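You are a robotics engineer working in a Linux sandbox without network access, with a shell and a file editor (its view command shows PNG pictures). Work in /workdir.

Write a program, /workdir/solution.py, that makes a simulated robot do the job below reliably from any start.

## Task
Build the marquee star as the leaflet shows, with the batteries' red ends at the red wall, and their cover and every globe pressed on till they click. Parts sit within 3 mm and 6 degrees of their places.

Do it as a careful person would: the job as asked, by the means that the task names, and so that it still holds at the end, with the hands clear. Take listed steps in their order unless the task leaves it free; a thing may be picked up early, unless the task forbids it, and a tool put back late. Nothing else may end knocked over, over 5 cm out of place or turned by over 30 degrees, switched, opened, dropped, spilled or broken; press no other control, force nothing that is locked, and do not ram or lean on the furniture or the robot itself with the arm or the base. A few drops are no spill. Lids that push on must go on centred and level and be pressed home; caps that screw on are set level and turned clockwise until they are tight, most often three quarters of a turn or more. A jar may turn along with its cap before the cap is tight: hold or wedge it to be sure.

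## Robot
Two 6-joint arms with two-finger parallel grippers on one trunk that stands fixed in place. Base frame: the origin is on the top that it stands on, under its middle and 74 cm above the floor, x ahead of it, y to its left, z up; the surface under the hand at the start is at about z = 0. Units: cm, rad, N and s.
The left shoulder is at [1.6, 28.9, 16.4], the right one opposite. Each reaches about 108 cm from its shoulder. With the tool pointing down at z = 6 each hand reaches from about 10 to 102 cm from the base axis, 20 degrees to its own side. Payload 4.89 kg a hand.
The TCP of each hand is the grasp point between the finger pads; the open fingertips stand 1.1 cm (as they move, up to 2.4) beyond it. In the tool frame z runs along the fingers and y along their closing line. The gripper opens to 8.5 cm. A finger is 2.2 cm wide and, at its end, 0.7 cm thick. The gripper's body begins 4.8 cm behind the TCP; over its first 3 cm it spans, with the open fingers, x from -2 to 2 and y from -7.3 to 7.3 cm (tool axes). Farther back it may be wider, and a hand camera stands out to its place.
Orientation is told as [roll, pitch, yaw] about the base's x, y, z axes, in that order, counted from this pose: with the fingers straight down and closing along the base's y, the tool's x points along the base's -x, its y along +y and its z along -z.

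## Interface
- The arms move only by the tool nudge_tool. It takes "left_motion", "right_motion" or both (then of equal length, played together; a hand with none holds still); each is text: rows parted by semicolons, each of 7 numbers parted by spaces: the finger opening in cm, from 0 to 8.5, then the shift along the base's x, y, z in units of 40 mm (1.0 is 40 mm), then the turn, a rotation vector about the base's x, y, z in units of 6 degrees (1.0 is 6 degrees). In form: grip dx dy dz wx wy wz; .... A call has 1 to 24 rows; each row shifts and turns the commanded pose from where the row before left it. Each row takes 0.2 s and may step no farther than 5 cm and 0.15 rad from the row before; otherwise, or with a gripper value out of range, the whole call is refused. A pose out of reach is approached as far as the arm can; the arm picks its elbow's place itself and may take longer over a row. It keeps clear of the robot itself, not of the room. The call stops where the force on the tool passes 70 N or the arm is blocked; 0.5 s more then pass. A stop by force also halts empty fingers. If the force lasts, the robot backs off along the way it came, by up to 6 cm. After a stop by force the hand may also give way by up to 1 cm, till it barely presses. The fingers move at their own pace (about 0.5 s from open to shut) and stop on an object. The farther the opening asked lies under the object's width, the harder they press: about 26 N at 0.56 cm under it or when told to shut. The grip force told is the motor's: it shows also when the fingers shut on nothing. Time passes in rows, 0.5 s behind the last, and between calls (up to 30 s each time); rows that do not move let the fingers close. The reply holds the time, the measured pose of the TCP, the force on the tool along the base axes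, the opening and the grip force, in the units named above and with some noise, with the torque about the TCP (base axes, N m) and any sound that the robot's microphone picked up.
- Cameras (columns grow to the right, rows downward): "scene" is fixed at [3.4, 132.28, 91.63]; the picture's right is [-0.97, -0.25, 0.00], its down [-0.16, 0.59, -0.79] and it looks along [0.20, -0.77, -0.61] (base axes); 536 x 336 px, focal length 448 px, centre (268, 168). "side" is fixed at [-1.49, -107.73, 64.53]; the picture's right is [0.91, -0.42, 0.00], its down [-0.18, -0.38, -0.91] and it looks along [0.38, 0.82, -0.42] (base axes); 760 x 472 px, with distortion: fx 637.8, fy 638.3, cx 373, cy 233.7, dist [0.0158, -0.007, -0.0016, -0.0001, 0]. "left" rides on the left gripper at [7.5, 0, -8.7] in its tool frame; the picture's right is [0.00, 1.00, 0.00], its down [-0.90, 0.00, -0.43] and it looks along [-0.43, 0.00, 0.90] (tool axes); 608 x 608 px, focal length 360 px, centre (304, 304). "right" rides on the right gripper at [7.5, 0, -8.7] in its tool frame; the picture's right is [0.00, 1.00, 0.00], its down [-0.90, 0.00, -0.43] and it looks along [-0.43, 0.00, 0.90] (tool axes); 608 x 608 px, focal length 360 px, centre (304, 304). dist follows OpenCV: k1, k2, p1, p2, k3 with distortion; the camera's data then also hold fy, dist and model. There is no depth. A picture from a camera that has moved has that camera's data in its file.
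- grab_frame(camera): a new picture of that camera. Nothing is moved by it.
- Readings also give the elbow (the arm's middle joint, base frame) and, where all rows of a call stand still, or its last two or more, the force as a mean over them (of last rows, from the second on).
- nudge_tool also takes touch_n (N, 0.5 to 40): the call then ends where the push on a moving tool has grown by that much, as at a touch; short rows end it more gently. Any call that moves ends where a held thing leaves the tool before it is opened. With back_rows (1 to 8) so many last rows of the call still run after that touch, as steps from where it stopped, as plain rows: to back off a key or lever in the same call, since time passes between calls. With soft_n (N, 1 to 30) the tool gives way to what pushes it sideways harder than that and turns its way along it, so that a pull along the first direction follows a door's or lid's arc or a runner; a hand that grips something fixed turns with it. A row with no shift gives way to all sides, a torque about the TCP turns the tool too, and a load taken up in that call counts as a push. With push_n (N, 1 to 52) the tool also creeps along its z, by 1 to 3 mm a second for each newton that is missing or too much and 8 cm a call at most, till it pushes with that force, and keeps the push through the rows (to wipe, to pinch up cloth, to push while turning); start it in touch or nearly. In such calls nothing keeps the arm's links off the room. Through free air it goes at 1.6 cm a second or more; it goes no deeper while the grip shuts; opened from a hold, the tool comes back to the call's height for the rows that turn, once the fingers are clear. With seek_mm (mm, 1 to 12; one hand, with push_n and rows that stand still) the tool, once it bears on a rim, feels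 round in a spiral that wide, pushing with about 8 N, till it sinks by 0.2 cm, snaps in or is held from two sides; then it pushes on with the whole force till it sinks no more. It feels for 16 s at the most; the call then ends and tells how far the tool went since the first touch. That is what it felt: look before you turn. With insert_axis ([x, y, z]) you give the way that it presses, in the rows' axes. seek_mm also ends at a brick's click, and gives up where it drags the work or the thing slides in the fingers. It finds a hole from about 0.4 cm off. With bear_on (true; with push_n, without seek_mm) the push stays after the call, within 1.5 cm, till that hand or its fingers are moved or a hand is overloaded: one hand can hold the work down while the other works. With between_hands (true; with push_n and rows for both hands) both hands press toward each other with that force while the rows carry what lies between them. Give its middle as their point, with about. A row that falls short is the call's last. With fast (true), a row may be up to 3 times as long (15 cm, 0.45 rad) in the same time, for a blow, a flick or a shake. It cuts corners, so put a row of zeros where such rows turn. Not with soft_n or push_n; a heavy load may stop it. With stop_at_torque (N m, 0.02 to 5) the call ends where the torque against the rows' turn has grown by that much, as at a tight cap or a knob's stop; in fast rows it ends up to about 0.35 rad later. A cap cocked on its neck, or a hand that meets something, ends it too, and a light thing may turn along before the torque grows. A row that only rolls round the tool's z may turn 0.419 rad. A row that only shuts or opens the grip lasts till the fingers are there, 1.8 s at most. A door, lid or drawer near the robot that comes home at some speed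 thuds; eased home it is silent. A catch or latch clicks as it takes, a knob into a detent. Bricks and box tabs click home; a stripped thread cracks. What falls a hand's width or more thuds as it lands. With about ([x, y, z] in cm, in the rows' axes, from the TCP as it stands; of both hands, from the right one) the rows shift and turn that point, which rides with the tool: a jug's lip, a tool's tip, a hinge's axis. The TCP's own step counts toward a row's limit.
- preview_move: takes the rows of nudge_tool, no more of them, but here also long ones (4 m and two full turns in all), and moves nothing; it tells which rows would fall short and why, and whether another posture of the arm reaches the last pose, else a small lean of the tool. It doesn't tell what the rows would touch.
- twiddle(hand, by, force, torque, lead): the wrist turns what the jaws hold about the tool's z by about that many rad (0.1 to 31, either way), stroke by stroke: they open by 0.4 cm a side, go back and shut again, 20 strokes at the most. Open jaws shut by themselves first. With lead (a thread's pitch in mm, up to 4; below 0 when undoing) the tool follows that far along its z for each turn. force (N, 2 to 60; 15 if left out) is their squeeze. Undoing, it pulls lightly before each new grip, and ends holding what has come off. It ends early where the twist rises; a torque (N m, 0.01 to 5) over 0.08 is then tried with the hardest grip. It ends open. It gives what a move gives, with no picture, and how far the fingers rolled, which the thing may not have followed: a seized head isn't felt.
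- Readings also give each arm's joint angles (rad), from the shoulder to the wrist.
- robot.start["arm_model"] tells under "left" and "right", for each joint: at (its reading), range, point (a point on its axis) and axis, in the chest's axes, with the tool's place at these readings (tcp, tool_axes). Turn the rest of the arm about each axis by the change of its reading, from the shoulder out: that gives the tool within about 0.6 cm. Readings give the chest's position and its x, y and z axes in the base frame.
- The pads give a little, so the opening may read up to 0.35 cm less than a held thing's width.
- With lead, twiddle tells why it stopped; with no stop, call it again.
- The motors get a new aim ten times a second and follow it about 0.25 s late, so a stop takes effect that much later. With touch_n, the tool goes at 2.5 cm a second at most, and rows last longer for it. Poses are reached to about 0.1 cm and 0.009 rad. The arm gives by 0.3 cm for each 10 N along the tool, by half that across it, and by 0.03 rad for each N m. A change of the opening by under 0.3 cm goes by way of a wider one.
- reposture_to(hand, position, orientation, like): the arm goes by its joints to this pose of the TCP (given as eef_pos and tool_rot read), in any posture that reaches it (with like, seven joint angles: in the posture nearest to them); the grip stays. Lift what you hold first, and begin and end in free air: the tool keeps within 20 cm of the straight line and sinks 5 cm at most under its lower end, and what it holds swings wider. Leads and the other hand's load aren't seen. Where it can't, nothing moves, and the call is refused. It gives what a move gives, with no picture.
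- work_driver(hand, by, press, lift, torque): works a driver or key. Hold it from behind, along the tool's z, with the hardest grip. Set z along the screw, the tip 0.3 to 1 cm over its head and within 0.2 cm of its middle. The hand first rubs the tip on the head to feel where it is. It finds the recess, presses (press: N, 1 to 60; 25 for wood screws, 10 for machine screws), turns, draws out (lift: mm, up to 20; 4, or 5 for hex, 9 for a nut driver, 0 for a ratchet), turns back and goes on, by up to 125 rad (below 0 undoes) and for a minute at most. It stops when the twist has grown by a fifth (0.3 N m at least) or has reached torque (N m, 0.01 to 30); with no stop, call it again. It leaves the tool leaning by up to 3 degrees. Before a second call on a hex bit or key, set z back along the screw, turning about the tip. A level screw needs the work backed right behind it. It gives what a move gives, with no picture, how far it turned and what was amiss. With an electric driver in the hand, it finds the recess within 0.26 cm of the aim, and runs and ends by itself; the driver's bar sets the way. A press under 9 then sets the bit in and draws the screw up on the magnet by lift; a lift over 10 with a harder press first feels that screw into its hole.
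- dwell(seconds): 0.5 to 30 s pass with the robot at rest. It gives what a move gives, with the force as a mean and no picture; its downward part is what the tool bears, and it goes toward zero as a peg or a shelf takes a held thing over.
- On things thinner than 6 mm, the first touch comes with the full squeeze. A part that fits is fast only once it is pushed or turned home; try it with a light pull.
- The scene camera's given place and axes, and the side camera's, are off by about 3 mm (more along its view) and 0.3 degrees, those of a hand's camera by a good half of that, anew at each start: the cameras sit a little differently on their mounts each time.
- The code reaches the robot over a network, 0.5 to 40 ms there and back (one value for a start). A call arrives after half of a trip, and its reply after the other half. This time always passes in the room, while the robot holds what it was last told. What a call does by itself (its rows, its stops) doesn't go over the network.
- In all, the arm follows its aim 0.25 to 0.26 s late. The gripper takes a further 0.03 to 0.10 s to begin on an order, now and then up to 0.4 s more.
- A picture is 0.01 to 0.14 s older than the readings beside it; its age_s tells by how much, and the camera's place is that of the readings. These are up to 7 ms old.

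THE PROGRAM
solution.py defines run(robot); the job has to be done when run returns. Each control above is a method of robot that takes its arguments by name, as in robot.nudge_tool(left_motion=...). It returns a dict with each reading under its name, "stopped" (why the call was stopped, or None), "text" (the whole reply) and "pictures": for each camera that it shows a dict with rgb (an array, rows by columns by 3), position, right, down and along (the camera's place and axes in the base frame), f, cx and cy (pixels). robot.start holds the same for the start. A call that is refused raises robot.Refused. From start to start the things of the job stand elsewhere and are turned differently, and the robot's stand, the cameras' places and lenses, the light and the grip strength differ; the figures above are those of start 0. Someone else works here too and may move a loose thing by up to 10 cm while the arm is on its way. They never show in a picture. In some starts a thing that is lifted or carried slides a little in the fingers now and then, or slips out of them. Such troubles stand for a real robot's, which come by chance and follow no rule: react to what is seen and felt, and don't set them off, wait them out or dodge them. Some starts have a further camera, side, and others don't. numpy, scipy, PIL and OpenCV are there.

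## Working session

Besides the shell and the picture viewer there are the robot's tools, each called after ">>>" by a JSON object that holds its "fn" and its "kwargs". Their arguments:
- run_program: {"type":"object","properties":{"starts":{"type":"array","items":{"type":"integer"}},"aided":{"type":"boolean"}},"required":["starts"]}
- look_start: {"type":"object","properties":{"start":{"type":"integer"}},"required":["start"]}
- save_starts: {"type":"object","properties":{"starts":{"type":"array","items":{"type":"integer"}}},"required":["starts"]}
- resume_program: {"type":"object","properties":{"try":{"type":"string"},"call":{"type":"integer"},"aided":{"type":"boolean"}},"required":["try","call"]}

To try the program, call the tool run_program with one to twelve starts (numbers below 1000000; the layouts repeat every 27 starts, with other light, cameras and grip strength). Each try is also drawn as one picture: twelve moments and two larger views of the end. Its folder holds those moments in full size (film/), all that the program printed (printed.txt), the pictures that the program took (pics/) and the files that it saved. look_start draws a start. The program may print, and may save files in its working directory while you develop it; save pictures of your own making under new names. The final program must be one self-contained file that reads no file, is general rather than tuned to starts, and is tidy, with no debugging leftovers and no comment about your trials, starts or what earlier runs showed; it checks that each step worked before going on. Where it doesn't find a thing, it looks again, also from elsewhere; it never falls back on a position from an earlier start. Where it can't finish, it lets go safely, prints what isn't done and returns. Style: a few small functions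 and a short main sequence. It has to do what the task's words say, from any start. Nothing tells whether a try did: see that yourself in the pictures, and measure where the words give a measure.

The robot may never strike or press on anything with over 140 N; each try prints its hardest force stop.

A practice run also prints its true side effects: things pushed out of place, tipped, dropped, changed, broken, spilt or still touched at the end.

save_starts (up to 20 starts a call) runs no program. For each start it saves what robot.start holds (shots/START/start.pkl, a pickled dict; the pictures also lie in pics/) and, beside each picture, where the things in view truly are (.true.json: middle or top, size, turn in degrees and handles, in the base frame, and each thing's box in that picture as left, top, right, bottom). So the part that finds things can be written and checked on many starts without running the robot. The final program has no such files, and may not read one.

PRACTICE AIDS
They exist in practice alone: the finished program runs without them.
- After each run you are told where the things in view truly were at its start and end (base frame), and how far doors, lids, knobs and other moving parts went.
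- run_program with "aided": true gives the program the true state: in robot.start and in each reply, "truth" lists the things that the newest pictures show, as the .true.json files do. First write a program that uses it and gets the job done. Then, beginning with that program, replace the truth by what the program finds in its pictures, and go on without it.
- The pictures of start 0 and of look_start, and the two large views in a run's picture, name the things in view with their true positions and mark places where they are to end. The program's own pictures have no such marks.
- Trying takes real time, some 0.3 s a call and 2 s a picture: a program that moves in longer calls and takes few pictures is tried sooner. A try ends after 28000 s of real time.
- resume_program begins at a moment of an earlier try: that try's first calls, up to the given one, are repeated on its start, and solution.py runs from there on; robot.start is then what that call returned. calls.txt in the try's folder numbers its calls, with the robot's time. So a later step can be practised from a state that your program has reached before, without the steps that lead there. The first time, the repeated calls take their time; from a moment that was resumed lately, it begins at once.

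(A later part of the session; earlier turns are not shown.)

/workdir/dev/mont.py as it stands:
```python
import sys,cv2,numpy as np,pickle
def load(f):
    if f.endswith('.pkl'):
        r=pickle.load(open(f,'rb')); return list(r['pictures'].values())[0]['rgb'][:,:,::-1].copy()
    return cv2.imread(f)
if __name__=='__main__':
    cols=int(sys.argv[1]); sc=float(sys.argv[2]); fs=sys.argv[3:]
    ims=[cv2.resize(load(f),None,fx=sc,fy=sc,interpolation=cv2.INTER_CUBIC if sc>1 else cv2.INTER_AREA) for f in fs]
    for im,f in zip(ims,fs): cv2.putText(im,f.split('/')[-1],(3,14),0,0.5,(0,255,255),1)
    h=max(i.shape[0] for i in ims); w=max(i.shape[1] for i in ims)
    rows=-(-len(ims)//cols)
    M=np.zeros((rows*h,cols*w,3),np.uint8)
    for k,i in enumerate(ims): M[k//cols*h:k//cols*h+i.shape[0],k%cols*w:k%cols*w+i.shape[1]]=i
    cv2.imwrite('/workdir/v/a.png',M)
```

>>> {"fn": "run_program", "kwargs": {"starts": [212,213,214,215,216,217,218,219,220,221,222,223]}}

```text
start 212: the program ran to its end; ended at 1133 s after 729 calls; force stops 0; side effects: none; picture: runs/033_start212/film.png
truly, at the start (base frame, cm): marquee star middle [36.6, 13.5, 2.4], turned -88.0 degrees; star face middle [38.3, 49.9, 0.9], turned -167.0 degrees; green battery middle [31.0, -38.1, 0.7], turned 87.0 degrees; green battery middle [13.1, 0.3, 0.7], turned -146.0 degrees; battery cover middle [17.3, -18.1, 0.5], turned -157.0 degrees; pink globe middle [14.5, 8.4, 1.6], turned 148.0 degrees; white globe middle [32.8, -11.9, 2.2], turned -90.0 degrees; pink globe middle [32.8, -21.5, 2.2], turned -90.0 degrees; white globe middle [32.8, -16.7, 2.2], turned -90.0 degrees; pink globe middle [45.6, -8.3, 1.6], turned -152.0 degrees; white globe middle [20.4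, -31.2, 1.6], turned -95.0 degrees; pink globe middle [38.3, -11.9, 2.2], turned -90.0 degrees; white globe middle [38.3, -21.5, 2.2], turned -90.0 degrees; pink globe middle [46.5, -29.8, 1.6], turned 51.0 degrees; white globe middle [38.3, -16.7, 2.2], turned -90.0 degrees; star leaflet middle [65.1, 7.6, 13.3], turned -92.0 degrees
truly, at the end (base frame, cm): marquee star middle [36.4, 13.3, 2.4], turned -88.0 degrees; star face middle [33.8, 12.5, 4.5], turned 127.0 degrees; green battery middle [36.3, 13.3, 1.7], turned -88.0 degrees; battery cover middle [34.9, 13.3, 3.0], turned -88.0 degrees; pink globe middle [37.8, 23.2, 5.6], turned 134.0 degrees; white globe middle [29.7, 13.1, 5.6], turned -88.0 degrees; pink globe middle [26.4, 19.1, 5.6], turned -42.0 degrees; white globe middle [33.5, 8.3, 5.6], turned -88.0 degrees; pink globe middle [26.8, 7.0, 5.6], turned -137.0 degrees; white globe middle [39.2, 10.3, 5.6], turned -89.0 degrees; pink globe middle [45.2, 13.6, 5.6], turned -74.0 degrees; white globe middle [39.0, 16.4, 5.6], turned -89.0 degrees; pink globe middle [38.4, 3.6, 5.6], turned 92.0 degrees; white globe middle [33.2, 18.2, 5.6], turned -88.0 degrees
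Fitting a battery: the battery does not go home.
The star is built.

start 213: the program ran to its end; ended at 1015 s after 779 calls; force stops 0; side effects: none; picture: runs/033_start213/film.png
truly, at the start (base frame, cm): marquee star middle [35.6, 22.2, 2.4], turned -88.0 degrees; star face middle [44.3, 57.4, 0.9], turned 0.0 degrees; green battery middle [16.7, 12.5, 0.7], turned 24.0 degrees; green battery middle [56.0, 5.0, 0.7], turned -92.0 degrees; battery cover middle [12.6, -10.4, 0.5], turned -48.0 degrees; pink globe middle [31.5, 3.2, 1.6], turned 84.0 degrees; white globe middle [24.7, -13.4, 1.2], turned 58.0 degrees; pink globe middle [32.8, -16.5, 2.2], turned -90.0 degrees; white globe middle [32.8, -11.7, 2.2], turned -90.0 degrees; pink globe middle [47.8, 1.2, 1.6], turned 115.0 degrees; white globe middle [20.6, -25.5, 1.6], turned 143.0 degrees; pink globe middle [44.9, -11.7, 1.6], turned 97.0 degrees; white globe middle [50.5, -17.0, 1.6], turned 14.0 degrees; pink globe middle [28.5, -29.5, 1.6], turned 180.0 degrees; white globe middle [38.3, -11.7, 2.2], turned -90.0 degrees; star leaflet middle [68.9, 15.9, 13.3], turned -89.0 degrees
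truly, at the end (base frame, cm): marquee star middle [35.5, 22.6, 2.4], turned -88.0 degrees; star face middle [34.4, 23.9, 4.5], turned -16.0 degrees; green battery middle [32.6, 22.5, 1.7], turned -88.0 degrees; green battery middle [35.4, 22.5, 1.7], turned -88.0 degrees; battery cover middle [34.0, 22.5, 3.0], turned -88.0 degrees; pink globe middle [44.3, 22.8, 5.6], turned 90.0 degrees; white globe middle [38.3, 19.6, 5.6], turned 45.0 degrees; pink globe middle [25.9, 16.2, 5.6], turned -43.0 degrees; white globe middle [28.8, 22.3, 5.6], turned -73.0 degrees; pink globe middle [36.9, 32.4, 5.6], turned 146.0 degrees; white globe middle [32.6, 17.5, 5.6], turned -157.0 degrees; pink globe middle [25.5, 28.3, 5.6], turned 139.0 degrees; white globe middle [38.1, 25.7, 5.6], turned 61.0 degrees; pink globe middle [37.5, 12.8, 5.6], turned -133.0 degrees; white globe middle [32.2, 27.4, 5.6], turned -57.0 degrees
The star is built.

start 214: the program ran to its end; ended at 1186 s after 724 calls; force stops 0; side effects: none; picture: runs/033_start214/film.png
truly, at the start (base frame, cm): marquee star middle [32.1, 13.2, 2.4], turned -94.0 degrees; star face middle [28.4, 49.9, 0.9], turned -95.0 degrees; green battery middle [11.0, -6.9, 0.7], turned 41.0 degrees; green battery middle [41.0, -34.5, 0.7], turned 169.0 degrees; battery cover middle [24.3, -21.0, 0.5], turned 82.0 degrees; pink globe middle [28.7, -7.3, 1.2], turned 42.0 degrees; white globe middle [32.8, -11.9, 2.2], turned -90.0 degrees; pink globe middle [32.8, -21.5, 2.2], turned -90.0 degrees; white globe middle [32.8, -16.7, 2.2], turned -90.0 degrees; pink globe middle [44.2, -8.6, 1.6], turned 48.0 degrees; white globe middle [32.8, -26.3, 2.2], turned -90.0 degrees; pink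 globe middle [56.1, -8.3, 1.6], turned -102.0 degrees; white globe middle [48.3, -24.7, 1.6], turned 75.0 degrees; pink globe middle [49.6, -32.6, 1.6], turned 8.0 degrees; white globe middle [50.0, -9.1, 1.6], turned 73.0 degrees; star leaflet middle [63.9, 19.0, 13.3], turned -77.0 degrees
truly, at the end (base frame, cm): marquee star middle [32.0, 12.9, 2.4], turned -94.0 degrees; star face middle [30.8, 11.8, 4.5], turned -166.0 degrees; green battery middle [31.8, 12.9, 1.7], turned -94.0 degrees; green battery middle [29.1, 13.1, 1.7], turned -94.0 degrees; battery cover middle [30.5, 13.0, 3.0], turned 86.0 degrees; pink globe middle [33.0, 3.0, 5.6], turned 68.0 degrees; white globe middle [29.2, 18.1, 5.6], turned -79.0 degrees; pink globe middle [34.3, 22.6, 5.6], turned -49.0 degrees; white globe middle [25.3, 13.4, 5.6], turned -80.0 degrees; pink globe middle [40.8, 12.3, 5.6], turned 56.0 degrees; white globe middle [28.6, 8.2, 5.6], turned -79.0 degrees; pink globe middle [22.6, 19.6, 5.6], turned -60.0 degrees; white globe middle [34.9, 15.8, 5.6], turned 131.0 degrees; pink globe middle [21.8, 7.5, 5.6], turned 71.0 degrees; white globe middle [34.5, 9.7, 5.6], turned 85.0 degrees
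Fitting a battery: the fingers missed the battery.
Fitting a face: the face left the fingers.
The star is built.

start 215: the program ran to its end; ended at 957 s after 607 calls; force stops 0; side effects: none; picture: runs/033_start215/film.png
truly, at the start (base frame, cm): marquee star middle [24.7, 16.8, 2.4], turned -89.0 degrees; star face middle [32.7, 50.7, 0.9], turned -7.0 degrees; green battery middle [41.5, -33.5, 0.7], turned -87.0 degrees; green battery middle [19.5, -14.0, 0.7], turned -54.0 degrees; battery cover middle [13.0, -3.7, 0.5], turned -62.0 degrees; pink globe middle [40.8, -7.8, 2.2], turned -84.0 degrees; white globe middle [41.4, -12.5, 2.2], turned -84.0 degrees; pink globe middle [16.4, -19.3, 1.6], turned 71.0 degrees; white globe middle [41.9, -17.3, 2.2], turned -84.0 degrees; pink globe middle [43.6, -2.7, 1.2], turned 64.0 degrees; white globe middle [42.9, -26.9, 2.2], turned -84.0 degrees; pink globe middle [46.8, -12.0, 2.2], turned -84.0 degrees; white globe middle [47.8, -21.5, 2.2], turned -84.0 degrees; pink globe middle [48.4, -26.3, 2.2], turned -84.0 degrees; white globe middle [47.3, -16.7, 2.2], turned -84.0 degrees; star leaflet middle [67.3, 4.5, 13.3], turned -93.0 degrees
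truly, at the end (base frame, cm): marquee star middle [24.5, 16.7, 2.4], turned -89.0 degrees; star face middle [23.4, 18.1, 4.5], turned -17.0 degrees; green battery middle [24.4, 16.7, 1.7], turned -89.0 degrees; green battery middle [21.6, 16.7, 1.7], turned -89.0 degrees; pink globe middle [33.3, 16.9, 5.6], turned -68.0 degrees; white globe middle [17.8, 16.6, 5.6], turned -82.0 degrees; white globe middle [21.3, 21.6, 5.6], turned -83.0 degrees; pink globe middle [26.4, 6.9, 5.6], turned 106.0 degrees; white globe middle [27.2, 19.8, 5.6], turned -22.0 degrees; pink globe middle [14.6, 22.6, 5.6], turned -23.0 degrees; white globe middle [27.3, 13.7, 5.6], turned -82.0 degrees; pink globe middle [26.0, 26.5, 5.6], turned -22.0 degrees; white globe middle [21.5, 11.7, 5.6], turned -82.0 degrees
The star is built.

start 216: the program ran to its end; ended at 1050 s after 652 calls; force stops 0; side effects: none; picture: runs/033_start216/film.png
truly, at the start (base frame, cm): marquee star middle [31.8, 16.0, 2.4], turned -95.0 degrees; star face middle [38.6, 56.2, 0.9], turned -85.0 degrees; green battery middle [23.9, -26.6, 0.7], turned -60.0 degrees; green battery middle [47.3, -20.2, 0.7], turned -78.0 degrees; battery cover middle [10.3, -16.7, 0.5], turned 11.0 degrees; pink globe middle [31.8, -6.7, 2.2], turned -86.0 degrees; white globe middle [32.1, -11.5, 2.2], turned -86.0 degrees; pink globe middle [27.3, -20.2, 1.2], turned -164.0 degrees; white globe middle [32.4, -16.3, 2.2], turned -86.0 degrees; pink globe middle [45.7, -4.3, 1.6], turned -50.0 degrees; white globe middle [33.0, -25.9, 2.2], turned -86.0 degrees; pink globe middle [45.9, -12.5, 1.6], turned -93.0 degrees; white globe middle [38.2, -20.7, 2.2], turned -86.0 degrees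; pink globe middle [43.7, -31.2, 1.6], turned 151.0 degrees; white globe middle [37.9, -15.9, 2.2], turned -86.0 degrees; star leaflet middle [64.0, 2.3, 13.3], turned -80.0 degrees
truly, at the end (base frame, cm): marquee star middle [31.7, 16.1, 2.4], turned -95.0 degrees; star face middle [30.6, 14.9, 4.5], turned -167.0 degrees; green battery middle [31.6, 16.1, 1.7], turned -95.0 degrees; green battery middle [28.9, 16.3, 1.7], turned -95.0 degrees; battery cover middle [30.3, 16.2, 3.0], turned 85.0 degrees; pink globe middle [40.5, 15.2, 5.6], turned -61.0 degrees; white globe middle [29.1, 21.3, 5.6], turned -78.0 degrees; pink globe middle [32.5, 6.1, 5.6], turned -127.0 degrees; white globe middle [25.1, 16.7, 5.6], turned -61.0 degrees; pink globe middle [34.3, 25.7, 5.6], turned -25.0 degrees; white globe middle [34.7, 18.8, 5.6], turned -31.0 degrees; pink globe middle [22.5, 23.0, 5.6], turned -37.0 degrees; white globe middle [34.2, 12.8, 5.6], turned -47.0 degrees; pink globe middle [21.4, 10.9, 5.6], turned -154.0 degrees; white globe middle [28.2, 11.4, 5.6], turned -91.0 degrees
Fitting a battery: the fingers missed the battery.
The star is built.

start 217: the program ran to its end; ended at 825 s after 538 calls; force stops 0; side effects: none; picture: runs/033_start217/film.png
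truly, at the start (base frame, cm): marquee star middle [38.1, 13.2, 2.4], turned -90.0 degrees; star face middle [30.3, 51.6, 0.9], turned 117.0 degrees; green battery middle [17.5, 10.8, 0.7], turned -73.0 degrees; green battery middle [19.2, 1.5, 0.7], turned -168.0 degrees; battery cover middle [10.8, -8.5, 0.5], turned -98.0 degrees; pink globe middle [31.4, -10.7, 2.2], turned -85.0 degrees; white globe middle [31.8, -15.5, 2.2], turned -85.0 degrees; pink globe middle [32.6, -25.0, 2.2], turned -85.0 degrees; white globe middle [32.2, -20.3, 2.2], turned -85.0 degrees; pink globe middle [46.5, -6.1, 1.6], turned 33.0 degrees; white globe middle [33.6, -32.8, 1.6], turned 137.0 degrees; pink globe middle [46.8, -11.2, 1.6], turned 52.0 degrees; white globe middle [55.9, -17.9, 1.6], turned 31.0 degrees; pink globe middle [51.4, -32.7, 1.6], turned 97.0 degrees; white globe middle [48.1, -18.0, 1.6], turned -158.0 degrees; star leaflet middle [64.7, 10.6, 13.3], turned -89.0 degrees
truly, at the end (base frame, cm): marquee star middle [37.8, 13.0, 2.4], turned -90.0 degrees; star face middle [35.2, 13.8, 4.5], turned 54.0 degrees; pink globe middle [46.6, 13.1, 5.6], turned -69.0 degrees; white globe middle [34.7, 18.0, 5.6], turned -99.0 degrees; pink globe middle [28.0, 6.9, 5.6], turned -39.0 degrees; white globe middle [34.8, 8.1, 5.6], turned -99.0 degrees; pink globe middle [39.4, 22.8, 5.6], turned 33.0 degrees; white globe middle [40.5, 16.1, 5.6], turned -149.0 degrees; pink globe middle [27.9, 19.0, 5.6], turned 99.0 degrees; white globe middle [40.6, 10.0, 5.6], turned 60.0 degrees; pink globe middle [39.6, 3.2, 5.6], turned 144.0 degrees; white globe middle [31.1, 13.0, 5.6], turned -127.0 degrees
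The star is built.

start 218: the program ran to its end; ended at 1088 s after 674 calls; force stops 0; side effects: none; picture: runs/033_start218/film.png
truly, at the start (base frame, cm): marquee star middle [36.3, 4.0, 2.4], turned 176.0 degrees; star face middle [32.3, 44.3, 0.9], turned 29.0 degrees; green battery middle [12.3, -27.2, 0.7], turned -139.0 degrees; green battery middle [5.4, -9.3, 0.7], turned 60.0 degrees; battery cover middle [22.8, -29.0, 0.5], turned -92.0 degrees; pink globe middle [28.8, -16.7, 1.6], turned 166.0 degrees; white globe middle [32.9, -21.9, 2.2], turned -90.0 degrees; pink globe middle [29.7, -33.4, 1.6], turned -95.0 degrees; white globe middle [32.9, -26.7, 2.2], turned -90.0 degrees; pink globe middle [38.5, -11.9, 1.2], turned -5.0 degrees; white globe middle [34.4, -44.3, 1.6], turned -147.0 degrees; pink globe middle [48.8, -18.7, 1.6], turned 43.0 degrees; white globe middle [38.4, -31.5, 2.2], turned -90.0 degrees; pink globe middle [38.4, -36.3, 2.2], turned -90.0 degrees; white globe middle [46.2, -31.1, 1.6], turned 157.0 degrees; star leaflet middle [64.7, 12.4, 13.3], turned -94.0 degrees
truly, at the end (base frame, cm): marquee star middle [36.2, 4.3, 2.4], turned 176.0 degrees; star face middle [37.3, 6.8, 4.5], turned -40.0 degrees; battery cover middle [36.3, 5.8, 3.0], turned 176.0 degrees; pink globe middle [35.6, -4.5, 5.6], turned 176.0 degrees; white globe middle [41.4, 7.0, 5.6], turned -94.0 degrees; pink globe middle [45.9, 1.9, 5.6], turned -35.0 degrees; white globe middle [36.7, 10.9, 5.6], turned -49.0 degrees; pink globe middle [26.4, 3.3, 5.6], turned -3.0 degrees; white globe middle [39.1, 1.3, 5.6], turned -75.0 degrees; pink globe middle [43.0, 13.7, 5.6], turned 73.0 degrees; white globe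 middle [31.5, 7.7, 5.6], turned 11.0 degrees; pink globe middle [30.9, 14.5, 5.6], turned -19.0 degrees; white globe middle [33.0, 1.8, 5.6], turned -161.0 degrees; globe holder middle [35.6, -26.7, 0.6], turned -90.0 degrees
Fitting a pink globe: the fingers missed the pink globe.
The star is built.

start 219: the program ran to its end; ended at 1023 s after 647 calls; force stops 0; side effects: none; picture: runs/033_start219/film.png
truly, at the start (base frame, cm): marquee star middle [39.0, 14.5, 2.4], turned -93.0 degrees; star face middle [29.0, 50.6, 0.9], turned -1.0 degrees; green battery middle [23.0, -29.8, 0.7], turned -161.0 degrees; green battery middle [11.3, 16.0, 0.7], turned 105.0 degrees; battery cover middle [14.1, -8.2, 0.5], turned -1.0 degrees; pink globe middle [31.2, -6.6, 2.2], turned -87.0 degrees; white globe middle [31.5, -11.4, 2.2], turned -87.0 degrees; pink globe middle [32.1, -21.0, 2.2], turned -87.0 degrees; white globe middle [31.8, -16.2, 2.2], turned -87.0 degrees; pink globe middle [44.7, -6.0, 1.6], turned -19.0 degrees; white globe middle [34.4, -37.8, 1.6], turned -146.0 degrees; pink globe middle [37.0, -11.1, 2.2], turned -87.0 degrees; white globe middle [37.5, -20.7, 2.2], turned -87.0 degrees; pink globe middle [50.6, -14.5, 1.6], turned -43.0 degrees; white globe middle [45.6, -18.4, 1.6], turned -67.0 degrees; star leaflet middle [67.2, 15.4, 13.3], turned -88.0 degrees
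truly, at the end (base frame, cm): marquee star middle [38.7, 14.4, 2.4], turned -94.0 degrees; star face middle [37.7, 15.8, 4.5], turned -22.0 degrees; green battery middle [38.5, 14.4, 1.7], turned -93.0 degrees; pink globe middle [47.5, 13.8, 5.6], turned -75.0 degrees; white globe middle [35.9, 19.5, 5.6], turned -76.0 degrees; pink globe middle [39.7, 4.5, 5.6], turned -64.0 degrees; white globe middle [32.0, 14.8, 5.6], turned -75.0 degrees; pink globe middle [28.5, 9.0, 5.6], turned 8.0 degrees; white globe middle [41.6, 17.3, 5.6], turned -94.0 degrees; pink globe middle [41.0, 24.1, 5.6], turned -60.0 degrees; white globe middle [35.3, 9.7, 5.6], turned -61.0 degrees; pink globe middle [29.3, 21.1, 5.6], turned -1.0 degrees; white globe middle [41.2, 11.2, 5.6], turned -37.0 degrees
Fitting a battery: the battery left the fingers.
The star is built.

start 220: the program ran to its end; ended at 1884 s after 1165 calls; force stops 0; side effects: none; picture: runs/033_start220/film.png
truly, at the start (base frame, cm): marquee star middle [37.1, 6.3, 2.4], turned -91.0 degrees; star face middle [33.1, 39.5, 0.9], turned 90.0 degrees; green battery middle [7.7, -11.2, 0.7], turned -6.0 degrees; green battery middle [15.6, -32.2, 0.7], turned -21.0 degrees; battery cover middle [23.8, -27.8, 0.5], turned -76.0 degrees; pink globe middle [32.1, -14.7, 2.2], turned -90.0 degrees; white globe middle [32.0, -19.5, 2.2], turned -90.0 degrees; pink globe middle [32.0, -29.1, 2.2], turned -90.0 degrees; white globe middle [32.0, -24.3, 2.2], turned -90.0 degrees; pink globe middle [37.6, -14.8, 2.2], turned -90.0 degrees; white globe middle [29.3, -40.2, 1.6], turned -23.0 degrees; pink globe middle [53.9, -11.7, 1.6], turned 166.0 degrees; white globe middle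 [52.5, -20.8, 1.6], turned 78.0 degrees; pink globe middle [50.2, -41.1, 1.6], turned 169.0 degrees; white globe middle [58.4, -21.7, 1.6], turned -14.0 degrees; star leaflet middle [68.7, 8.3, 13.3], turned -90.0 degrees
truly, at the end (base frame, cm): marquee star middle [36.6, 6.2, 2.4], turned -91.0 degrees; star face middle [34.0, 7.0, 4.5], turned 53.0 degrees; green battery middle [33.7, 6.2, 1.7], turned -91.0 degrees; battery cover middle [35.1, 6.2, 3.0], turned -91.0 degrees; pink globe middle [45.4, 6.0, 5.6], turned -77.0 degrees; white globe middle [33.6, 11.2, 5.6], turned -92.0 degrees; pink globe middle [26.9, 12.4, 5.6], turned -31.0 degrees; white globe middle [39.3, 9.2, 5.6], turned -90.0 degrees; pink globe middle [26.6, 0.3, 5.6], turned -61.0 degrees; white globe middle [39.2, 3.1, 5.6], turned 55.0 degrees; pink globe middle [38.4, 15.9, 5.6], turned -164.0 degrees; white globe middle [29.9, 6.3, 5.6], turned 108.0 degrees; pink globe middle [38.1, -3.6, 5.6], turned -146.0 degrees; white globe middle [33.4, 1.3, 5.6], turned 30.0 degrees; globe holder middle [34.7, -24.3, 0.6], turned -90.0 degrees
Fitting a cover: the cover left the fingers.
Fitting a cover: the fingers missed the cover.
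Fitting a cover: the fingers missed the cover.
Fitting a cover: the fingers missed the cover.
Fitting a cover: the fingers missed the cover.
Fitting a face: the face left the fingers.
The star is built.

start 221: the program ran to its end; ended at 931 s after 620 calls; force stops 0; side effects: none; picture: runs/033_start221/film.png
truly, at the start (base frame, cm): marquee star middle [39.6, 4.7, 2.4], turned -88.0 degrees; star face middle [29.0, 38.4, 0.9], turned -101.0 degrees; green battery middle [6.9, -7.2, 0.7], turned -9.0 degrees; green battery middle [20.8, 12.9, 0.7], turned -72.0 degrees; battery cover middle [12.6, -27.0, 0.5], turned 65.0 degrees; pink globe middle [16.8, -11.4, 1.6], turned 158.0 degrees; white globe middle [32.8, -21.9, 2.2], turned -90.0 degrees; pink globe middle [29.7, -34.1, 1.6], turned 116.0 degrees; white globe middle [32.8, -26.7, 2.2], turned -90.0 degrees; pink globe middle [50.9, -14.2, 1.6], turned 16.0 degrees; white globe middle [24.9, -39.1, 1.6], turned -35.0 degrees; pink globe middle [44.4, -15.3, 1.6], turned 132.0 degrees; white globe middle [58.4, -29.3, 1.6], turned -14.0 degrees; pink globe middle [39.3, -45.6, 1.6], turned -21.0 degrees; white globe middle [44.1, -26.6, 1.6], turned -101.0 degrees; star leaflet middle [66.1, -0.4, 13.3], turned -89.0 degrees
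truly, at the end (base frame, cm): marquee star middle [39.2, 4.7, 2.4], turned -88.0 degrees; star face middle [38.1, 3.3, 4.5], turned -160.0 degrees; green battery middle [36.4, 4.6, 1.7], turned -88.0 degrees; pink globe middle [29.2, 10.4, 5.6], turned 159.0 degrees; white globe middle [35.9, 9.5, 5.6], turned -88.0 degrees; pink globe middle [29.6, -1.7, 5.6], turned 179.0 degrees; white globe middle [32.5, 4.4, 5.6], turned -43.0 degrees; pink globe middle [48.0, 5.0, 5.6], turned 34.0 degrees; white globe middle [42.0, 1.7, 5.6], turned 17.0 degrees; pink globe middle [40.5, 14.6, 5.6], turned 163.0 degrees; white globe middle [36.3, -0.4, 5.6], turned 4.0 degrees; pink globe middle [41.3, -5.0, 5.6], turned 43.0 degrees; white globe middle [41.8, 7.9, 5.6], turned -55.0 degrees; globe holder middle [35.6, -26.7, 0.6], turned -90.0 degrees
The star is built.

start 222: the program ran to its end; ended at 914 s after 706 calls; force stops 0; side effects: none; picture: runs/033_start222/film.png
truly, at the start (base frame, cm): marquee star middle [25.0, 14.3, 2.4], turned -89.0 degrees; star face middle [35.7, 49.9, 0.9], turned 22.0 degrees; green battery middle [9.9, -28.0, 0.7], turned 19.0 degrees; green battery middle [42.0, -15.3, 0.7], turned 108.0 degrees; battery cover middle [0.9, -15.4, 0.5], turned 26.0 degrees; pink globe middle [27.8, -7.1, 2.2], turned -90.0 degrees; white globe middle [27.8, -11.9, 2.2], turned -90.0 degrees; pink globe middle [27.8, -21.5, 2.2], turned -90.0 degrees; white globe middle [17.8, -17.3, 1.6], turned 72.0 degrees; pink globe middle [41.8, -6.3, 1.6], turned 169.0 degrees; white globe middle [19.0, -27.7, 1.6], turned -117.0 degrees; pink globe middle [33.3, -11.9, 2.2], turned -90.0 degrees; white globe middle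 [33.3, -21.5, 2.2], turned -90.0 degrees; pink globe middle [26.7, -31.5, 1.6], turned 102.0 degrees; white globe middle [33.3, -16.7, 2.2], turned -90.0 degrees; star leaflet middle [58.6, 5.9, 13.3], turned -84.0 degrees
truly, at the end (base frame, cm): marquee star middle [24.5, 14.1, 2.4], turned -89.0 degrees; star face middle [23.4, 15.4, 4.5], turned -17.0 degrees; green battery middle [21.7, 14.1, 1.7], turned -89.0 degrees; battery cover middle [23.1, 14.1, 3.0], turned 91.0 degrees; pink globe middle [33.4, 14.2, 5.6], turned -90.0 degrees; white globe middle [21.4, 19.0, 5.6], turned -75.0 degrees; pink globe middle [14.8, 8.0, 5.6], turned -45.0 degrees; white globe middle [17.9, 14.1, 5.6], turned 103.0 degrees; pink globe middle [26.1, 23.9, 5.6], turned -162.0 degrees; white globe middle [27.3, 11.1, 5.6], turned -89.0 degrees; pink globe middle [14.7, 20.1, 5.6], turned -44.0 degrees; white globe middle [27.2, 17.2, 5.6], turned -75.0 degrees; pink globe middle [26.3, 4.3, 5.6], turned 162.0 degrees; white globe middle [21.5, 9.1, 5.6], turned -74.0 degrees
The star is built.

start 223: the program ran to its end; ended at 1154 s after 691 calls; force stops 0; side effects: none; picture: runs/033_start223/film.png
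truly, at the start (base frame, cm): marquee star middle [37.9, 14.0, 2.4], turned 7.0 degrees; star face middle [37.0, 52.7, 0.9], turned 5.0 degrees; green battery middle [8.8, -16.0, 0.7], turned -124.0 degrees; green battery middle [12.7, 10.0, 0.7], turned -84.0 degrees; battery cover middle [21.7, -25.7, 0.5], turned -151.0 degrees; pink globe middle [25.9, -5.0, 2.2], turned -53.0 degrees; white globe middle [19.7, -16.6, 1.6], turned -161.0 degrees; pink globe middle [35.3, -21.3, 2.2], turned -84.0 degrees; white globe middle [34.9, -16.6, 2.2], turned -84.0 degrees; pink globe middle [39.4, -6.5, 2.2], turned -84.0 degrees; white globe middle [31.7, -38.5, 1.6], turned -37.0 degrees; pink globe middle [43.4, -11.0, 1.6], turned 61.0 degrees; white globe middle [40.8, -20.8, 2.2], turned -84.0 degrees; pink globe middle [50.7, -25.2, 1.6], turned -134.0 degrees; white globe middle [40.3, -16.0, 2.2], turned -84.0 degrees; star leaflet middle [67.5, 18.9, 13.3], turned -85.0 degrees
truly, at the end (base frame, cm): marquee star middle [37.9, 13.8, 2.4], turned 8.0 degrees; star face middle [39.2, 12.9, 4.5], turned -64.0 degrees; battery cover middle [38.1, 12.3, 3.0], turned -172.0 degrees; pink globe middle [27.9, 14.2, 5.6], turned -46.0 degrees; white globe middle [33.4, 10.1, 5.6], turned -140.0 degrees; pink globe middle [45.2, 4.9, 5.6], turned -63.0 degrees; white globe middle [34.5, 16.1, 5.6], turned -91.0 degrees; pink globe middle [36.7, 22.5, 5.6], turned -61.0 degrees; white globe middle [40.5, 16.9, 5.6], turned 37.0 degrees; pink globe middle [33.2, 3.2, 5.6], turned 69.0 degrees; white globe middle [43.2, 11.4, 5.6], turned -64.0 degrees; pink globe middle [47.4, 16.8, 5.6], turned -97.0 degrees; white globe middle [38.8, 7.2, 5.6], turned -105.0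 degrees
Fitting a face: the face left the fingers.
Fitting a white globe: the fingers missed the white globe.
The star is built.
```

```bash
cd /workdir; echo "== 212"; grep -v "loose\|leaflet" runs/033_start212/trace.txt | sed -n 1,50p | cut -c1-420 | grep -v "touch_n': 6"; echo "== 220"; grep "choose grip a cover\|TROUBLE\|shut\|loose\|thud" runs/033_start220/trace.txt | sed -n 3,45p | cut -c1-170
```

```text
== 212
   0    0 STEP 0 battery real 0
  42   67   rim 9 [35.27 13.45  4.72  1.56  0.  ] moved [0.02 0.2  1.56] q0.99 [ 0.13  0.18 -0.36 -0.02 -0.   -0.03]
  43   67   choose grip a battery cost 0.61 [13.3   0.33  2.57 34.28  0.  ] clear 3.26 [  13.3     0.33    0.72 -145.72    0.  ] q0.98 ready
  47  105   choose grip a battery cost 0.23 [13.34  0.32  2.57 34.22  0.  ] clear 3.25 [  13.34    0.32    0.73 -145.78    0.  ] q0.94 ready
  50  114    nudge r {'touch_n': 3} [13.51  0.36  2.4 ] F [-0.2  0.1 -0.2] op 2.64  
  51  115    shut 1.45 [13.56  0.34  2.43]
  55  122   held [ 0.32 -0.08  1.66] change [ 0.32 -0.08 -0.19] turn 0.04 q0.99/1 pitch -1.0
  55  122   rim 1 [35.27 13.46  4.72  1.58  0.  ] moved [-0.    0.01  0.02] q0.89
  56  122   seat [33.83 13.74  3.36 91.54  0.  ]
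  74  146   lower True +0.10,-0.01,+0.0 z2.11/-0 | +0.09,+0.01,+0.0 z1.89/0 | -0.04,+0.03,+0.0 z1.77/-0 | -0.06,-0.05,+0.1 z1.69/0 | -0.07,+0.01,+0.1 z1.50/-1 | -0.05,+0.03,+0.1 z1.39/0 | +0.06,+0.00,+0.1 z1.16/-1 | +0.04,-0.01,+0.1 z1.07/-0 | +0.05,-0.02,-0.3 z0.97/-1 | +0.03,+0.00,-0.3 z0.86/0 | +0.03,-0.01,-0.3 z0.77/0 | +0.03,-0.01,-0.3 z0.77/2 | +0.03,-0.01,-0.4 z0.77/6 | +0.05,+0.05,-0.4 z0.77/7 | +0.09,+0.07,-
  74  146   pressed False off [0.09 0.06 0.76] yaw -0.38
  78  149   held [ 0.35 -0.11  1.64] change [ 0.03 -0.02 -0.02] turn -0.51 q0.90/1 pitch -1.5
  78  149   rim 1 [35.28 13.47  4.72  1.56  0.  ] moved [ 0.01  0.01 -0.02] q0.93
  79  149   seat [33.82 13.78  3.34 92.03  0.  ]
  99  175   lower True +0.14,-0.02,-0.4 z2.14/1 | +0.01,-0.10,+0.2 z2.09/-0 | -0.06,+0.03,+0.2 z1.92/-0 | -0.06,+0.03,+0.2 z1.81/1 | -0.07,+0.02,-0.4 z1.71/-0 | -0.05,+0.02,+0.2 z1.61/0 | +0.04,+0.02,+0.2 z1.49/0 | +0.02,+0.01,+0.2 z1.34/1 | -0.05,+0.03,-0.1 z1.17/-0 | -0.04,+0.02,-0.1 z1.04/0 | -0.04,+0.02,-0.1 z1.04/-0 | +0.07,+0.11,-0.1 z0.86/-1 | -0.02,+0.05,-0.1 z0.80/1 | -0.02,+0.05,-0.1 z0.80/4 | -0.02,+0.05,-
  99  175   pressed False off [-0.02  0.04  0.78] yaw -0.02
 103  178   held [ 0.34 -0.1   1.61] change [-0.01  0.01 -0.03] turn 0.49 q0.97/1 pitch -1.5
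 103  178   rim 1 [35.26 13.46  4.72  1.55  0.  ] moved [-0.02 -0.01 -0.01] q0.97
 104  178   seat [33.81 13.77  3.31 91.54  0.  ]
 123  202   lower True +0.02,+0.05,-0.2 z2.19/-0 | +0.03,+0.00,-0.1 z2.01/-0 | -0.02,-0.02,-0.1 z1.89/-1 | -0.01,+0.00,-0.2 z1.74/-0 | -0.06,-0.05,+0.2 z1.58/-0 | -0.08,-0.06,+0.2 z1.49/-0 | +0.07,+0.03,+0.2 z1.45/0 | +0.05,+0.02,+0.2 z1.34/0 | -0.05,+0.02,-0.3 z1.27/0 | +0.08,-0.01,+0.1 z1.05/-1 | +0.05,-0.01,+0.1 z0.94/0 | +0.06,-0.01,+0.1 z0.84/0 | +0.01,+0.02,+0.1 z0.83/2 | +0.01,+0.02,+0.1 z0.82/5 | +0.01,+0.02,
 123  202   pressed False off [0.06 0.11 0.79] yaw 0.25
 127  206   held [ 0.33 -0.09  1.62] change [-0.01  0.01  0.01] turn 0.03 q0.93/1 pitch -1.4
 127  206   rim 1 [35.26 13.48  4.72  1.55  0.  ] moved [-0.01  0.02  0.  ] q0.97
 128  206   seat [33.82 13.78  3.32 91.51  0.  ]
 148  232   lower True +0.11,-0.01,+0.2 z1.90/-0 | +0.02,+0.02,-0.3 z1.79/-1 | +0.02,+0.02,-0.3 z1.79/-0 | +0.00,-0.05,+0.2 z1.60/-0 | +0.01,-0.04,+0.2 z1.51/1 | +0.02,+0.00,-0.3 z1.43/-0 | +0.03,-0.01,-0.3 z1.34/0 | +0.02,+0.00,+0.2 z1.22/0 | -0.08,+0.03,+0.2 z1.07/0 | +0.02,+0.02,+0.2 z0.87/0 | +0.03,+0.03,+0.2 z0.83/3 | +0.01,-0.02,+0.2 z0.82/2 | -0.01,-0.01,+0.2 z0.82/6 | -0.01,-0.01,+0.2 z0.82/8 | -0.01,-0.02,+0
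 148  232   pressed False off [-0.02 -0.04  0.81] yaw 0.16
 148  232 TROUBLE the battery does not go home
 149  232   choose put the battery down cost 0.51 [16.09 17.33  2.34 59.96  0.  ] clear 2.91 [ 16.    17.     0.72 240.     0.  ] q1.00 ready
 153  243    nudge r {'touch_n': 2} [16.01 17.4   2.44] F [ 1.3 -0.1  0.9] op 1.4 stopped in row 13 (right hand): the force on the tool changed by as mu 
 207  343   rim 3 [35.28 13.46  4.72  1.53  0.  ] moved [ 0.03 -0.04  1.53] q0.97 [ 0.13  0.18 -0.36 -0.02 -0.   -0.03]
 208  343   choose grip a battery cost 0.53 [15.91 17.1   2.57 60.21  0.  ] clear 3.26 [  15.91   17.1     0.73 -119.79    0.  ] q0.96 ready
 211  378   choose grip a battery cost 0.14 [15.98 17.13  2.57 60.03  0.  ] clear 3.21 [  15.98   17.13    0.73 -119.97    0.  ] q0.96 ready
 214  388    nudge r {'touch_n': 3} [15.92 17.25  2.51] F [-0.6 -0.5 -0.5] op 2.59  
 215  389    shut 1.44 [15.92 17.24  2.58]
 219  394   held [ 0.1  -0.15  1.85] change [ 0.1  -0.15  0.  ] turn 0.16 q0.96/6 pitch -1.1
 219  394   rim 1 [35.3  13.49  4.72  1.57  0.  ] moved [0.02 0.03 0.04] q0.91
 220  394   seat [33.8  13.55  3.55 91.41  0.  ]
 243  423   lower True -0.15,+0.09,-0.4 z2.09/-1 | -0.00,-0.04,-0.0 z1.97/0 | +0.02,+0.04,-0.0 z1.84/-1 | +0.01,-0.06,-0.0 z1.71/-0 | -0.00,+0.04,-0.0 z1.52/-0 | -0.00,+0.05,-0.0 z1.51/-0 | +0.01,-0.09,-0.0 z1.39/-0 | +0.10,+0.02,-0.0 z1.15/0 | +0.10,-0.00,-0.0 z1.05/0 | +0.10,-0.01,-0.0 z1.05/-0 | +0.08,-0.10,-0.0 z0.83/-0 | +0.06,-0.12,-0.0 z0.71/0 | +0.07,-0.02,-0.0 z0.61/1 | +0.04,-0.04,-0.0 z0.52/3 | +0.04,-0.04
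 243  423   pressed True off [ 0.06 -0.01 -0.03] yaw -0.02
 246  427 STEP 1 battery real 727
 247  427   choose grip a battery cost 1.37 [ 31.15 -38.19   2.57 -92.48   0.  ] clear 6.16 [ 31.15 -38.19   0.73  87.52   0.  ] q0.93 ready
 251  436   choose grip a battery cost 0.46 [ 31.16 -38.22   2.57 -92.3    0.  ] clear 6.14 [ 31.16 -38.22   0.73  87.7    0.  ] q0.89 ready
== 220
 107  176    shut 4.86 [ 15.68 -31.72   2.66]
 123  210    shut 1.4 [ 40.11 -45.01   2.41]
 159  251   choose grip a cover cost 3.66 [ 23.66 -27.4    3.1  104.11  15.  ] clear 3.38 [ 23.76 -27.77   0.4  104.11   0.  ] q0.99 RELAY lean 15
 166  255   choose grip a cover cost 2.96 [ 23.62 -27.44   3.02 104.02  15.  ] clear 3.10 [ 23.71 -27.8    0.32 104.02   0.  ] q1.00 RELAY lean 15
 171  268    shut 1.19 [ 23.65 -27.49   3.07]
 179  285   choose grip a cover cost 0.04 [ 49.  -31.    2.8   0.    0. ] clear 4.30 [ 49.  -31.    0.3   0.    0. ] q1.00 ready
 182  287   choose grip a cover cost 0.01 [ 48.96 -31.04   2.72   0.02   0.  ] clear 4.19 [ 48.96 -31.04   0.22   0.02   0.  ] q1.00 ready
 187  299    shut 1.2 [ 48.95 -30.98   2.73]
 190  305 TROUBLE the cover left the fingers
 242  400   loose cover [ 36.1   5.    3.4 101.7   0. ] 0.65; face [34.4 39.6  0.1 36.1  0. ] 1.00; pink  [ 31.9 -14.6   2.1   0.    0. ] 1.00; pink  [ 31.9 -29.2   2.1  
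 243  400   choose grip a cover cost -6.32 [ 36.12   4.96   5.9  101.7    0.  ] clear 0.90 [ 36.12   4.96   3.4  101.7    0.  ] q0.65 RELAY lean 0
 246  433   choose grip a cover cost -6.08 [ 36.11   4.95   5.9  101.18   0.  ] clear 0.90 [ 36.11   4.95   3.4  101.18   0.  ] q0.56 RELAY lean 0
 251  446    shut 0.01 [36.1   5.02  6.56]
 252  448 TROUBLE the fingers missed the cover
 305  543   loose cover [ 35.9   5.    3.3 104.7   0. ] 0.66; face [34.6 39.5  0.2 36.   0. ] 1.00; pink  [ 53.9 -11.7   1.9   0.    0. ] 1.00; pink  [ 31.9 -29.1   2.3  
 306  543   choose grip a cover cost -6.32 [ 35.92   5.     5.8  104.73   0.  ] clear 1.11 [ 35.92   5.     3.3  104.73   0.  ] q0.66 RELAY lean 0
 319  596   choose grip a cover cost -6.25 [ 35.91   4.98   5.9  105.03   0.  ] clear 1.14 [ 35.91   4.98   3.4  105.03   0.  ] q0.62 RELAY lean 0
 324  616    shut 0.01 [35.86  5.03  6.56]
 325  618 TROUBLE the fingers missed the cover
 378  713   loose cover [ 35.9   5.    3.3 105.5   0. ] 0.64; face [34.6 39.5  0.2 36.1  0. ] 1.00; pink  [ 32.  -29.3   2.    0.    0. ] 1.00; pink  [ 53.9 -11.7   1.8  
 379  713   choose grip a cover cost -6.29 [ 35.87   5.02   5.8  105.54   0.  ] clear 1.18 [ 35.87   5.02   3.3  105.54   0.  ] q0.64 RELAY lean 0
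 392  764   choose grip a cover cost -6.25 [ 35.88   5.02   5.8  105.67   0.  ] clear 1.18 [ 35.88   5.02   3.3  105.67   0.  ] q0.62 RELAY lean 0
 397  781    shut 0.02 [35.99  5.06  6.51]
 398  783 TROUBLE the fingers missed the cover
 451  877   loose cover [ 35.8   5.    3.3 105.9   0. ] 0.63; face [34.4 39.6  0.1 36.1  0. ] 1.00; pink  [ 31.8 -15.    2.2   0.    0. ] 1.00; pink  [ 31.9 -29.2   2.   
 452  877   choose grip a cover cost -6.25 [ 35.84   5.02   5.8  105.86   0.  ] clear 1.20 [ 35.84   5.02   3.3  105.86   0.  ] q0.63 RELAY lean 0
 465  925   choose grip a cover cost -6.16 [ 35.85   5.04   5.8  106.32   0.  ] clear 1.20 [ 35.85   5.04   3.3  106.32   0.  ] q0.59 RELAY lean 0
 470  942    shut 0.0 [35.92  5.14  6.52]
 471  944 TROUBLE the fingers missed the cover
 524 1036   loose cover [ 35.9   5.    3.3 105.3   0. ] 0.66; face [34.6 39.5  0.1 36.1  0. ] 1.00; pink  [ 53.9 -11.7   1.9   0.    0. ] 1.00; pink  [ 31.9 -29.1   2.3  
 525 1036   choose grip a cover cost -6.33 [ 35.85   5.03   5.8  105.33   0.  ] clear 1.20 [ 35.85   5.03   3.3  105.33   0.  ] q0.66 RELAY lean 0
 538 1085   choose grip a cover cost -6.16 [ 35.85   5.04   5.8  105.8    0.  ] clear 1.20 [ 35.85   5.04   3.3  105.8    0.  ] q0.59 RELAY lean 0
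 543 1103    shut 1.22 [35.7   4.89  6.07]
 552 1116   choose grip a cover cost 0.02 [16.   7.   2.8 72.   0. ] clear 3.43 [16.   7.   0.3 72.   0. ] q1.00 ready
 555 1117   choose grip a cover cost 0.02 [15.9   6.83  2.73 71.26  0.  ] clear 3.41 [15.9   6.83  0.23 71.26  0.  ] q1.00 ready
 560 1129    shut 1.2 [15.98  6.75  2.7 ]
 610 1214    shut 3.39 [34.33 39.59  2.65]
 611 1216 TROUBLE the face left the fingers
 660 1294   loose face [34.3 39.3  0.3 35.4  0. ] 1.00; pink  [ 32.  -29.3   2.    0.    0. ] 1.00; pink  [ 53.8 -11.7   1.9   0.    0. ] 1.00; pink  [ 31.9 -14.8   2.5  
 671 1346    shut 3.4 [34.29 39.19  2.87]
 730 1412    shut 2.39 [ 31.78 -24.34   4.12]
 763 1457    shut 2.43 [ 31.86 -19.59   4.07]
 797 1503    shut 2.54 [ 52.39 -20.74   3.51]
```

View /workdir/runs/033_start215/film.png

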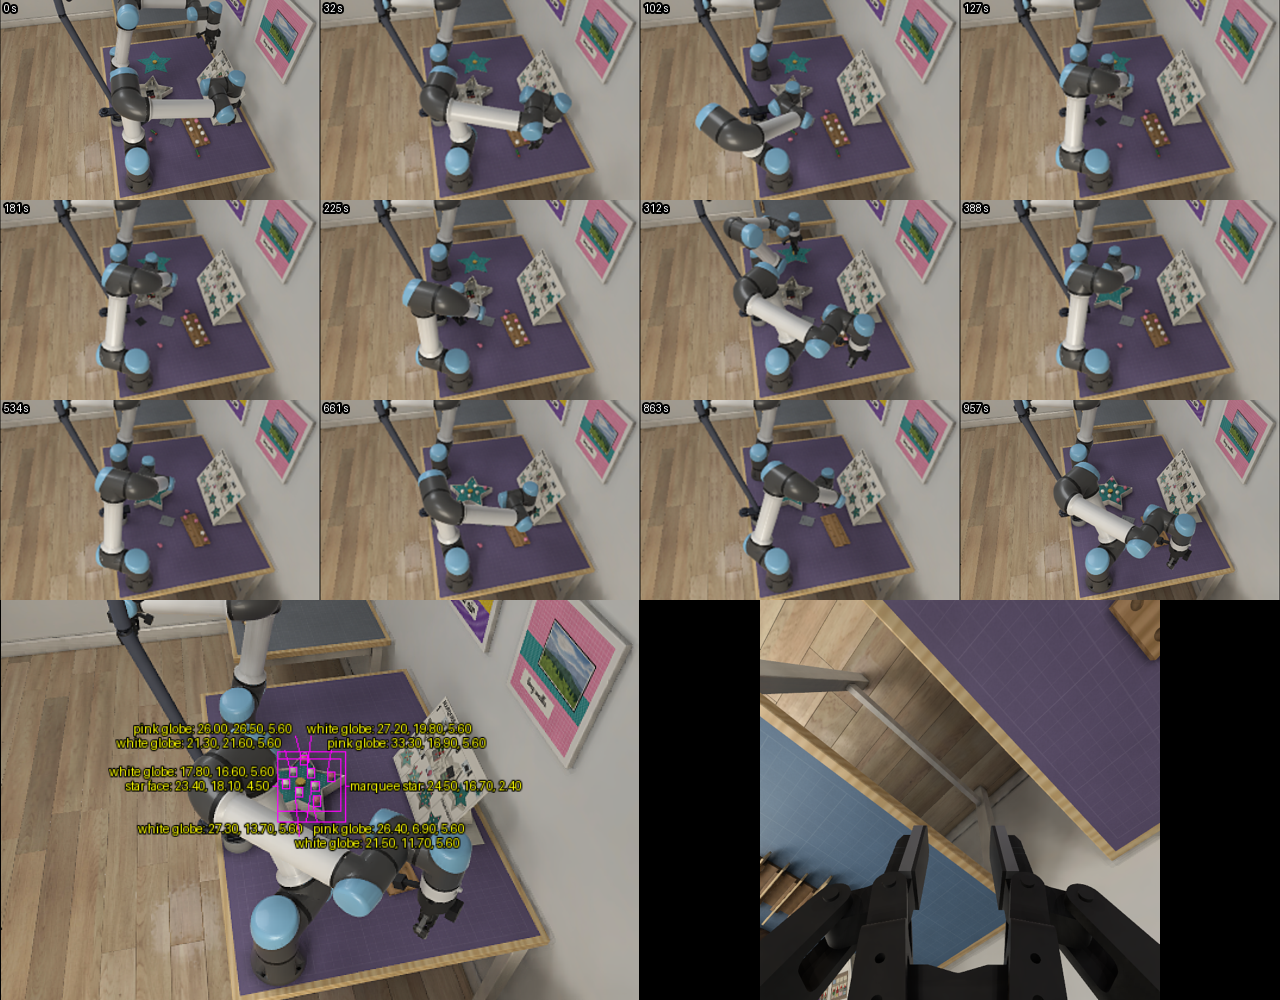

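```bash
cd /workdir; cat > dev/picof.py <<'E'
import sys, glob, os
d=sys.argv[1]
grabs=[int(l.split()[0]) for l in open(d+'/calls.txt') if 'grab_frame' in l]
pics=sorted([f for f in glob.glob(d+'/pics/*.png') if not os.path.basename(f).startswith('000_') and ('left' in os.path.basename(f) or 'right' in os.path.basename(f))], key=lambda f:int(os.path.basename(f).split('_')[0]))
for c in sys.argv[2:]:
    c=int(c); print(pics[max(i for i,g in enumerate(grabs) if g<=c)], end=' ')
E
python dev/mont.py 3 0.85 $(python dev/picof.py runs/033_start220 236 239 242 246 538) $(python dev/picof.py runs/033_start215 9999); sed -n '/^ 246 /,/^ 252 /p' runs/033_start220/trace.txt | cut -c1-200;  sed -n '/^ 538 /,/^ 543 /p' runs/033_start220/trace.txt | cut -c1-200
```

```text
 246  433   choose grip a cover cost -6.08 [ 36.11   4.95   5.9  101.18   0.  ] clear 0.90 [ 36.11   4.95   3.4  101.18   0.  ] q0.56 RELAY lean 0
 248  442    nudge r {'touch_n': 6} [36.02  5.03  7.01] F [ 1.1 -0.7  0.7] op 2.4  
 249  444    nudge r {'touch_n': 3} [36.    4.95  6.17] F [-0.2  1.   1.2] op 2.4 stopped in row 9 (right hand): the force on the tool changed by as muc 
 251  446    shut 0.01 [36.1   5.02  6.56]
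 252  448 TROUBLE the fingers missed the cover
 538 1085   choose grip a cover cost -6.16 [ 35.85   5.04   5.8  105.8    0.  ] clear 1.20 [ 35.85   5.04   3.3  105.8    0.  ] q0.59 RELAY lean 0
 540 1098    nudge r {'touch_n': 6} [35.86  4.87  7.09] F [ 0.5 -0.5 -0.2] op 2.33  
 541 1101    nudge r {'touch_n': 3} [35.66  4.87  5.97] F [-0.1  0.2  0.3] op 2.33 stopped in row 10 (right hand): the force on the tool changed by as mu 
 543 1103    shut 1.22 [35.7   4.89  6.07]
```

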